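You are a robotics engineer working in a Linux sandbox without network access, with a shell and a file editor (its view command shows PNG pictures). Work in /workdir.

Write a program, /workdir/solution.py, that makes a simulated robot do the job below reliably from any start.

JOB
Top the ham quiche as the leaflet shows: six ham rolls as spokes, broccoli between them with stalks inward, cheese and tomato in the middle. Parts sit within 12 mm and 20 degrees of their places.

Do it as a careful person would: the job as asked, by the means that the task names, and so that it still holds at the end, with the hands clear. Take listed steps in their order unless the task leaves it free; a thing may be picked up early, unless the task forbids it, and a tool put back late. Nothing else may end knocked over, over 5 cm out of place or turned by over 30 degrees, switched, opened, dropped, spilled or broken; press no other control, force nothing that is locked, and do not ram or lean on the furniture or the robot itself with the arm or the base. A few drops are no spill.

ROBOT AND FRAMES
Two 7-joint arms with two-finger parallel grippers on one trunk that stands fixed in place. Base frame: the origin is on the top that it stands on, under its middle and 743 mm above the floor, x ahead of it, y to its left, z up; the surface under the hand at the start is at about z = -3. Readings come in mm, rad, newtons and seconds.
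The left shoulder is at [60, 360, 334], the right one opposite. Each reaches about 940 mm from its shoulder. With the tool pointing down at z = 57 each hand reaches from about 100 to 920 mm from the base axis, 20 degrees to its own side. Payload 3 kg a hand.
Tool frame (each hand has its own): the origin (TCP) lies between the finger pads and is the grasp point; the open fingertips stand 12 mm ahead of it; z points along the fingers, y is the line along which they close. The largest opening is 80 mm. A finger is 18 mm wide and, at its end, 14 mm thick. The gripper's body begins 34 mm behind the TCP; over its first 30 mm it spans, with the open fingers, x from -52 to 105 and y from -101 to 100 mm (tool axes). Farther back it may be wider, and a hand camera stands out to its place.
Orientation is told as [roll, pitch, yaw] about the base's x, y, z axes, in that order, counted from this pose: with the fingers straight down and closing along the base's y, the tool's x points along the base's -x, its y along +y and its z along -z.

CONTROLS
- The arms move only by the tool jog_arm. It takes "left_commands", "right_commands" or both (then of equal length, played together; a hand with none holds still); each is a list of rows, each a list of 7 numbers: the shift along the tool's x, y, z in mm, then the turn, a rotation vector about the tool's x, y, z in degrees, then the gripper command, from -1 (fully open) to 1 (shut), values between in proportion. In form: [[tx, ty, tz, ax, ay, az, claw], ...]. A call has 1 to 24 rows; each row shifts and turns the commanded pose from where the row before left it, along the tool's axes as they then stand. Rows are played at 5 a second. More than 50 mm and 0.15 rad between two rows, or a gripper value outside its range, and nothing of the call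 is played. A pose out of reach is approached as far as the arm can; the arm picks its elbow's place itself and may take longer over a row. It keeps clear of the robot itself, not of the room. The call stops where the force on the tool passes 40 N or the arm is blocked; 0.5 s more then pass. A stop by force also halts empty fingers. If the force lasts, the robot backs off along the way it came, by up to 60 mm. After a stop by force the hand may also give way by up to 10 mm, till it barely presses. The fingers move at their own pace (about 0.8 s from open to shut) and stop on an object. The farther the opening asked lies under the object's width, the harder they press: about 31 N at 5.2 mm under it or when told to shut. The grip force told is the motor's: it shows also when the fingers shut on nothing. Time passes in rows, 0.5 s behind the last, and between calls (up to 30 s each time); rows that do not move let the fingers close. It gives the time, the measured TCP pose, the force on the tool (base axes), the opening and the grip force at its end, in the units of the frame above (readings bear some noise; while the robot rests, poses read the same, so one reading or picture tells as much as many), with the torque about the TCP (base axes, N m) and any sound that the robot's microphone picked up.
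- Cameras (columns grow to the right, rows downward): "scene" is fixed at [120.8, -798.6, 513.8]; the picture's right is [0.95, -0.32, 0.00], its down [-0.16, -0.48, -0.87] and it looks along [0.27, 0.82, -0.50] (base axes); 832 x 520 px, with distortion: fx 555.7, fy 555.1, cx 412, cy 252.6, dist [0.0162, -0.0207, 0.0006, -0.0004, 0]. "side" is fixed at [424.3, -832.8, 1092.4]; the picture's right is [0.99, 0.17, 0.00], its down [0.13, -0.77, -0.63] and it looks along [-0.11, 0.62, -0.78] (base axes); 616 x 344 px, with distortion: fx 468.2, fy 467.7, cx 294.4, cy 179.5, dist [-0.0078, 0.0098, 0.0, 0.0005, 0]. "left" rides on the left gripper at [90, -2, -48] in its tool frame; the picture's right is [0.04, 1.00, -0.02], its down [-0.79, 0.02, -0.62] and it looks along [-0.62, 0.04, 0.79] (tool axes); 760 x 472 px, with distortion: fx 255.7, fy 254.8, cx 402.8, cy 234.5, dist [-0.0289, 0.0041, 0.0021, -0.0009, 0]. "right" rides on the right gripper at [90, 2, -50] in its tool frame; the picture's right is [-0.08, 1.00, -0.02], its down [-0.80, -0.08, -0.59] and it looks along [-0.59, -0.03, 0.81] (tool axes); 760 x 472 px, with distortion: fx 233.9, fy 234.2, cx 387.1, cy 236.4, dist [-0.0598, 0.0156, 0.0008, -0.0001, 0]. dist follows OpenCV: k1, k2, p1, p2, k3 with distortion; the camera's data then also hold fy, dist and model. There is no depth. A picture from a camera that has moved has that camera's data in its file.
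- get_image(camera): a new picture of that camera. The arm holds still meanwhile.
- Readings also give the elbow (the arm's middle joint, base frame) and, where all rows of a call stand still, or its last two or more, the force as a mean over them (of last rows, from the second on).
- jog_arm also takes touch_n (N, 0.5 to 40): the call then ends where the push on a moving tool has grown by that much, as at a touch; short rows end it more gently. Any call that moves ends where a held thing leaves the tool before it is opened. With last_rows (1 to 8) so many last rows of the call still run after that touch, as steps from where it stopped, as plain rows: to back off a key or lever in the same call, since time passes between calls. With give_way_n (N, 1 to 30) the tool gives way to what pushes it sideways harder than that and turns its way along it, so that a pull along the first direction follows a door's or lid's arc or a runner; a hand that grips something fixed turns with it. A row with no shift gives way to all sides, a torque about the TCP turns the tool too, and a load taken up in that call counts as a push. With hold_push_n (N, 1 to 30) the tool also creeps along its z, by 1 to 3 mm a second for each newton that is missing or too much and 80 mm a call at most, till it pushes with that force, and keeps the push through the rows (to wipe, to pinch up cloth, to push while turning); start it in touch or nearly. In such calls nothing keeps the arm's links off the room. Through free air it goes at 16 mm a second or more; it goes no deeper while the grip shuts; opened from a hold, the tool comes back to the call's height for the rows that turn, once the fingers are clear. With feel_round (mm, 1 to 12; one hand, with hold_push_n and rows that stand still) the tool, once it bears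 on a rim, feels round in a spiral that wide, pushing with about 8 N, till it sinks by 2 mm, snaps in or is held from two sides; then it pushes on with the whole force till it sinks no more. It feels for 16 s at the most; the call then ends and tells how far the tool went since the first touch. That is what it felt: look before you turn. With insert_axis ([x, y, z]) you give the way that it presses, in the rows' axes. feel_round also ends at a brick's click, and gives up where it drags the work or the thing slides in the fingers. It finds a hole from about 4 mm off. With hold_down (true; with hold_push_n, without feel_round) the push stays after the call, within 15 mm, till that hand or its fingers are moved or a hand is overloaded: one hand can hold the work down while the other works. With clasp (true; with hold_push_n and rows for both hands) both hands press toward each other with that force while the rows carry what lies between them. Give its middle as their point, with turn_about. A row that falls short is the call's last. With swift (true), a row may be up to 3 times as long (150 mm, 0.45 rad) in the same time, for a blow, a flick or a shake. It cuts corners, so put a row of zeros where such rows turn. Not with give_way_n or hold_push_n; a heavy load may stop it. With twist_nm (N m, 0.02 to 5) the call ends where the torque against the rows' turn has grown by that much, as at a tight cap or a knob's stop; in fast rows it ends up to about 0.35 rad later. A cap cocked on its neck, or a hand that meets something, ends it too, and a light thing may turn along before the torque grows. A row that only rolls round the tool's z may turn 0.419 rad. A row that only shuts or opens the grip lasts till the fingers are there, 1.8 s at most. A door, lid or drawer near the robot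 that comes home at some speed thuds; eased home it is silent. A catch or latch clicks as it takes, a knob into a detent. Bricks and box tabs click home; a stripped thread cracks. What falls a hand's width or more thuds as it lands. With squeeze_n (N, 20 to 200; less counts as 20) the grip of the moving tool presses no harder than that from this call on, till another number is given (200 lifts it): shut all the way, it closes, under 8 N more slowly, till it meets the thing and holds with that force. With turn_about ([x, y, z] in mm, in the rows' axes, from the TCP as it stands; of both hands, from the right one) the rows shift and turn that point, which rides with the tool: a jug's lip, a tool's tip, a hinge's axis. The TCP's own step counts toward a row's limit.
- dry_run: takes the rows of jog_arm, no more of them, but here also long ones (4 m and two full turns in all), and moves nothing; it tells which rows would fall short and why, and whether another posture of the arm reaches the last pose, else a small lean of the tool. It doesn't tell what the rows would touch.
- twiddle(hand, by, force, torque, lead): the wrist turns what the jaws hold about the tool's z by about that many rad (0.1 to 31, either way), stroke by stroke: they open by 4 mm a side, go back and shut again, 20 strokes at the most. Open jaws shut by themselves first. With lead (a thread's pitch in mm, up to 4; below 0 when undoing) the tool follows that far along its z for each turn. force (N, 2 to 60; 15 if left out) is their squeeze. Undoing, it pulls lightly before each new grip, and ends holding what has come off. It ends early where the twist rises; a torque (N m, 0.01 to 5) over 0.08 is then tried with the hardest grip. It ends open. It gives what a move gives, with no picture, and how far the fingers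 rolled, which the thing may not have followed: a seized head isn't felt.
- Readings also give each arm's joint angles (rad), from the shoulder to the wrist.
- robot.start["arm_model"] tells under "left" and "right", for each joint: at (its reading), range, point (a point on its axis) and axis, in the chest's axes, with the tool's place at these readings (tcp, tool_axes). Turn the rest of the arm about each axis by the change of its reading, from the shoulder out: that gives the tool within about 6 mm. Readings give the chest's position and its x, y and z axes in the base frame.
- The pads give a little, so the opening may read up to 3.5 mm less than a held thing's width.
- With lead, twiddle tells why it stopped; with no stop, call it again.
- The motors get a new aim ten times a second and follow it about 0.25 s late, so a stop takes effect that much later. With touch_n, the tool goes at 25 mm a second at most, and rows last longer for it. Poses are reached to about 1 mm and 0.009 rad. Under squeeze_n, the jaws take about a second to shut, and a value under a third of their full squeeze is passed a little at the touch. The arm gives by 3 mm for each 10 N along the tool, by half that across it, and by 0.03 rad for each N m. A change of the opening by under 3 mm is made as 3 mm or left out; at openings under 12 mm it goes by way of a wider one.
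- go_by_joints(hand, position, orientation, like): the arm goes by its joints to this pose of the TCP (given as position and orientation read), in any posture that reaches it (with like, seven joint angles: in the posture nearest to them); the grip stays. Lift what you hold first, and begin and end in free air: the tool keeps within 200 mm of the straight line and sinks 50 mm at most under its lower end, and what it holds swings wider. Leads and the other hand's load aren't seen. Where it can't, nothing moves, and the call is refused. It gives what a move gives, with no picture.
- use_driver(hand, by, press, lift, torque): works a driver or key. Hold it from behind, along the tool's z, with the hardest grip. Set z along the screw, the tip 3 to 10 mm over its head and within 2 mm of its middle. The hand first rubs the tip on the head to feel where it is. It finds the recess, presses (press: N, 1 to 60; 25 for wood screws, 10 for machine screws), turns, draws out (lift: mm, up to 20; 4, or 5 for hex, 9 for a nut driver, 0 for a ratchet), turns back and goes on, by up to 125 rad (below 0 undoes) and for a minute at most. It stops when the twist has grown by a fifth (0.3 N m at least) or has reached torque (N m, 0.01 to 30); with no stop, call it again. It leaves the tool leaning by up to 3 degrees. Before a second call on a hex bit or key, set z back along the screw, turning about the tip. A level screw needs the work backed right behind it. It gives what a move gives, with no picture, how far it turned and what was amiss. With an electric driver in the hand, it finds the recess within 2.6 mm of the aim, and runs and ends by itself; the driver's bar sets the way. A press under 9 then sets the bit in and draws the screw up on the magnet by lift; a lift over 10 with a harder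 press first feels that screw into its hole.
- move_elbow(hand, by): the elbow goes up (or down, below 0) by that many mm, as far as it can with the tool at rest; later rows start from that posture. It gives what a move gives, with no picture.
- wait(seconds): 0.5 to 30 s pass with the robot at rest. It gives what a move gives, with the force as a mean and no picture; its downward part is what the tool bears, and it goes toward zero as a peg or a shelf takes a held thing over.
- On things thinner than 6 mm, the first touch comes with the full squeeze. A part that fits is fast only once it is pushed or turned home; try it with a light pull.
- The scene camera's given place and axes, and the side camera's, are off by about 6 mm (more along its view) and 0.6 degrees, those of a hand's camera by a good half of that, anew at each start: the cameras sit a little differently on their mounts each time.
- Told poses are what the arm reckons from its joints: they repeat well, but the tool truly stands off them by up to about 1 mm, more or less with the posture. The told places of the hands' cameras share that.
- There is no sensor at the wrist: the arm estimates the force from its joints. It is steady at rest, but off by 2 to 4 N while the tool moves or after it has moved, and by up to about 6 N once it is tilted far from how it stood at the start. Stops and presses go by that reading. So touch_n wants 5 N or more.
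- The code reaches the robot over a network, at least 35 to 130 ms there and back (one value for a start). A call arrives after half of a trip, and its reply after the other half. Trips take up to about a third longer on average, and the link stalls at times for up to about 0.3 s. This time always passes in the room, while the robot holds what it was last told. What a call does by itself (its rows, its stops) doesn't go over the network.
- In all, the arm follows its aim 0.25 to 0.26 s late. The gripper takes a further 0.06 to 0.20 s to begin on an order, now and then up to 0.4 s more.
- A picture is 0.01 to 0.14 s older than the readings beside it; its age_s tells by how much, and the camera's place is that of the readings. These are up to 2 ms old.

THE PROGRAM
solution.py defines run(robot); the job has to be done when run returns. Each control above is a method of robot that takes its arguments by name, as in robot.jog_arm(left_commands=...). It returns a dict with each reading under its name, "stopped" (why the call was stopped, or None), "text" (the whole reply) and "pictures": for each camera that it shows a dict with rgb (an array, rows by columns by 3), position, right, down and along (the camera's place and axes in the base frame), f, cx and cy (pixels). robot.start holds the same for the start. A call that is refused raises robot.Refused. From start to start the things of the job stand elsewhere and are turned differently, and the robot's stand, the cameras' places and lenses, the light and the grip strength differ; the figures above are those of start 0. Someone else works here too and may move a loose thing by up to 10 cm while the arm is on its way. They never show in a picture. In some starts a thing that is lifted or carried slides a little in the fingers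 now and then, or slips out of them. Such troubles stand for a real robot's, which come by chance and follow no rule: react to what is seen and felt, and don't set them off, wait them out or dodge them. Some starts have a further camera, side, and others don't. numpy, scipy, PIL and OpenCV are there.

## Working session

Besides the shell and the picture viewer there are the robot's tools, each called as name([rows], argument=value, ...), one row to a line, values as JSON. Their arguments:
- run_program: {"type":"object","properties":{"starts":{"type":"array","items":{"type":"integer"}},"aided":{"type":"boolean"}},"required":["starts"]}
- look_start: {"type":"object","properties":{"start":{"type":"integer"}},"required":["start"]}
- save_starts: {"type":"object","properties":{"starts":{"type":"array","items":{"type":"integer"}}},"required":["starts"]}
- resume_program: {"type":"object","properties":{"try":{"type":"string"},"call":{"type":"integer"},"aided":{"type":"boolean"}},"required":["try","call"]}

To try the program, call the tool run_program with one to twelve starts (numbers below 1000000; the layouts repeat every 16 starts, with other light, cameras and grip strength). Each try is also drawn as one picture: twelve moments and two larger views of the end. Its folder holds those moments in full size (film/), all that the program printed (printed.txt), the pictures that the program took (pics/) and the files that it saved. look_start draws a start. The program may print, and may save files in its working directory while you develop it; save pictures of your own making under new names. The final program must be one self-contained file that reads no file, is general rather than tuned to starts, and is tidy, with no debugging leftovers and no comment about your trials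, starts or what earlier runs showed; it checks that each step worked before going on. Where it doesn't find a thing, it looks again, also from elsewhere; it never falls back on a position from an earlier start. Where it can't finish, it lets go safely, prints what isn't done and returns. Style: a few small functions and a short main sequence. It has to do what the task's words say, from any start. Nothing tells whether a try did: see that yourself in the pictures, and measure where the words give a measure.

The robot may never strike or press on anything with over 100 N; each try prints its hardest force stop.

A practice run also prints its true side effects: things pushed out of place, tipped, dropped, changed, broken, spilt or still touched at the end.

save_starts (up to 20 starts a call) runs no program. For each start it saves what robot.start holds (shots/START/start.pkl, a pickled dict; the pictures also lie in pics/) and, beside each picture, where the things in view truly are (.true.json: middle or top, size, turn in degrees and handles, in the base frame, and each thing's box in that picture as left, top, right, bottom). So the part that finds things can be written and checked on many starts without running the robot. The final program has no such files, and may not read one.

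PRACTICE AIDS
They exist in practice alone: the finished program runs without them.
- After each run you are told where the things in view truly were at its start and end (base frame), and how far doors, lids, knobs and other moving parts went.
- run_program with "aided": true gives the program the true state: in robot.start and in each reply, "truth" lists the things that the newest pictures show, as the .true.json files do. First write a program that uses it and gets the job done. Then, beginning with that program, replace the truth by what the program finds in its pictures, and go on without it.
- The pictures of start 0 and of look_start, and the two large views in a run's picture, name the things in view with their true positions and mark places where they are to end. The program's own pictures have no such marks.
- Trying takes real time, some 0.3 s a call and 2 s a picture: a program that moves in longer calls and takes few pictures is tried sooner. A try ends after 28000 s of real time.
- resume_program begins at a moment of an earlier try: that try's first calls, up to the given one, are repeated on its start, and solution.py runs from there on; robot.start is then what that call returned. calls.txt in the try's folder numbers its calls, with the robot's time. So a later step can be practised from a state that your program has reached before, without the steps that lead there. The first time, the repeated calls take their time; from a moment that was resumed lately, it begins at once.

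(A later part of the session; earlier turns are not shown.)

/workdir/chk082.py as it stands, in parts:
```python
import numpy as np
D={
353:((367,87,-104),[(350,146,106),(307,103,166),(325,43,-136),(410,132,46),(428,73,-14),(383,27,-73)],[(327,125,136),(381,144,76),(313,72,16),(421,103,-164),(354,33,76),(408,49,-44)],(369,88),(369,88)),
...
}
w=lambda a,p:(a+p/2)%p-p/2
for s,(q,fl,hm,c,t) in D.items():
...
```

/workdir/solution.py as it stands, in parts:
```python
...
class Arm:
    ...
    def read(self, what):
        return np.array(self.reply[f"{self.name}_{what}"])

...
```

```bash
cd /workdir && python3 - <<'EOF'
src=open('chk082.py').read()
new='''D={
365:((305,5,-102),[(322,-48,-64),(346,51,50),(261,-42,-123),(243,19,169),(366,-9,-14),(285,64,106)],[(251,-13,-162),(345,-33,138),(315,58,78),(292,-52,-102),(356,21,18),(264,41,-42)],(304,4),(305,4)),
366:((305,48,-84),[(342,-2,-59),(281,-11,-115),(267,98,126),(331,104,66),(246,41,-172),(368,55,6)],[(351,80,36),(310,-5,96),(299,105,-84),(260,15,36),(255,71,156),(357,25,156)],(305,49),(305,46)),
367:((348,104,-70),[(359,167,80),(300,144,140),(408,126,20),(285,84,-150),(396,63,-40),(337,43,-101)],[(405,95,170),(384,147,50),(329,158,110),(312,62,-131),(296,114,-10),(368,51,-70)],(348,103),(349,105)),
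368:((319,37,-94),[(256,41,176),(383,33,-6),(283,-15,-122),(346,-20,-63),(353,88,56),(293,91,115)],[(269,13,-154),(363,7,-34),(314,-18,-94),(323,93,-94),(274,68,146),(368,63,-154)],(319,35),(319,37)),
}
'''
exec("import numpy as np\n"+new+src[src.index("w=lambda"):])
EOF
grep -h "looking again\|Not done" runs/08[23]_*/printed.txt; cmp solution.py runs/083_start368/solution.py && echo "final file is the one that ran"
```

```text
365 florets 6 5.0 mm 9 deg | hams 6 4.5 mm 0 deg | cheese 1.4 tomato 1.0
366 florets 6 4.6 mm 5 deg | hams 6 3.3 mm 0 deg | cheese 1.0 tomato 2.0
367 florets 6 7.1 mm 10 deg | hams 6 3.8 mm 1 deg | cheese 1.0 tomato 1.4
368 florets 6 4.6 mm 2 deg | hams 6 2.4 mm 0 deg | cheese 2.0 tomato 0.0
broccoli floret: stopped in row 24 (left hand): the held thing left the tool; looking again
ham roll: the ham roll is not where it was; looking again
broccoli floret: stopped in row 6 (left hand): the held thing left the tool; looking again
broccoli floret: a floret seemed to stand on its crown; looking again
broccoli floret: the broccoli floret is not where it was; looking again
tomato half: stopped in row 16 (right hand): the held thing left the tool; looking again
ham roll: stopped in row 3 (right hand): the held thing left the tool; looking again
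final file is the one that ran
```

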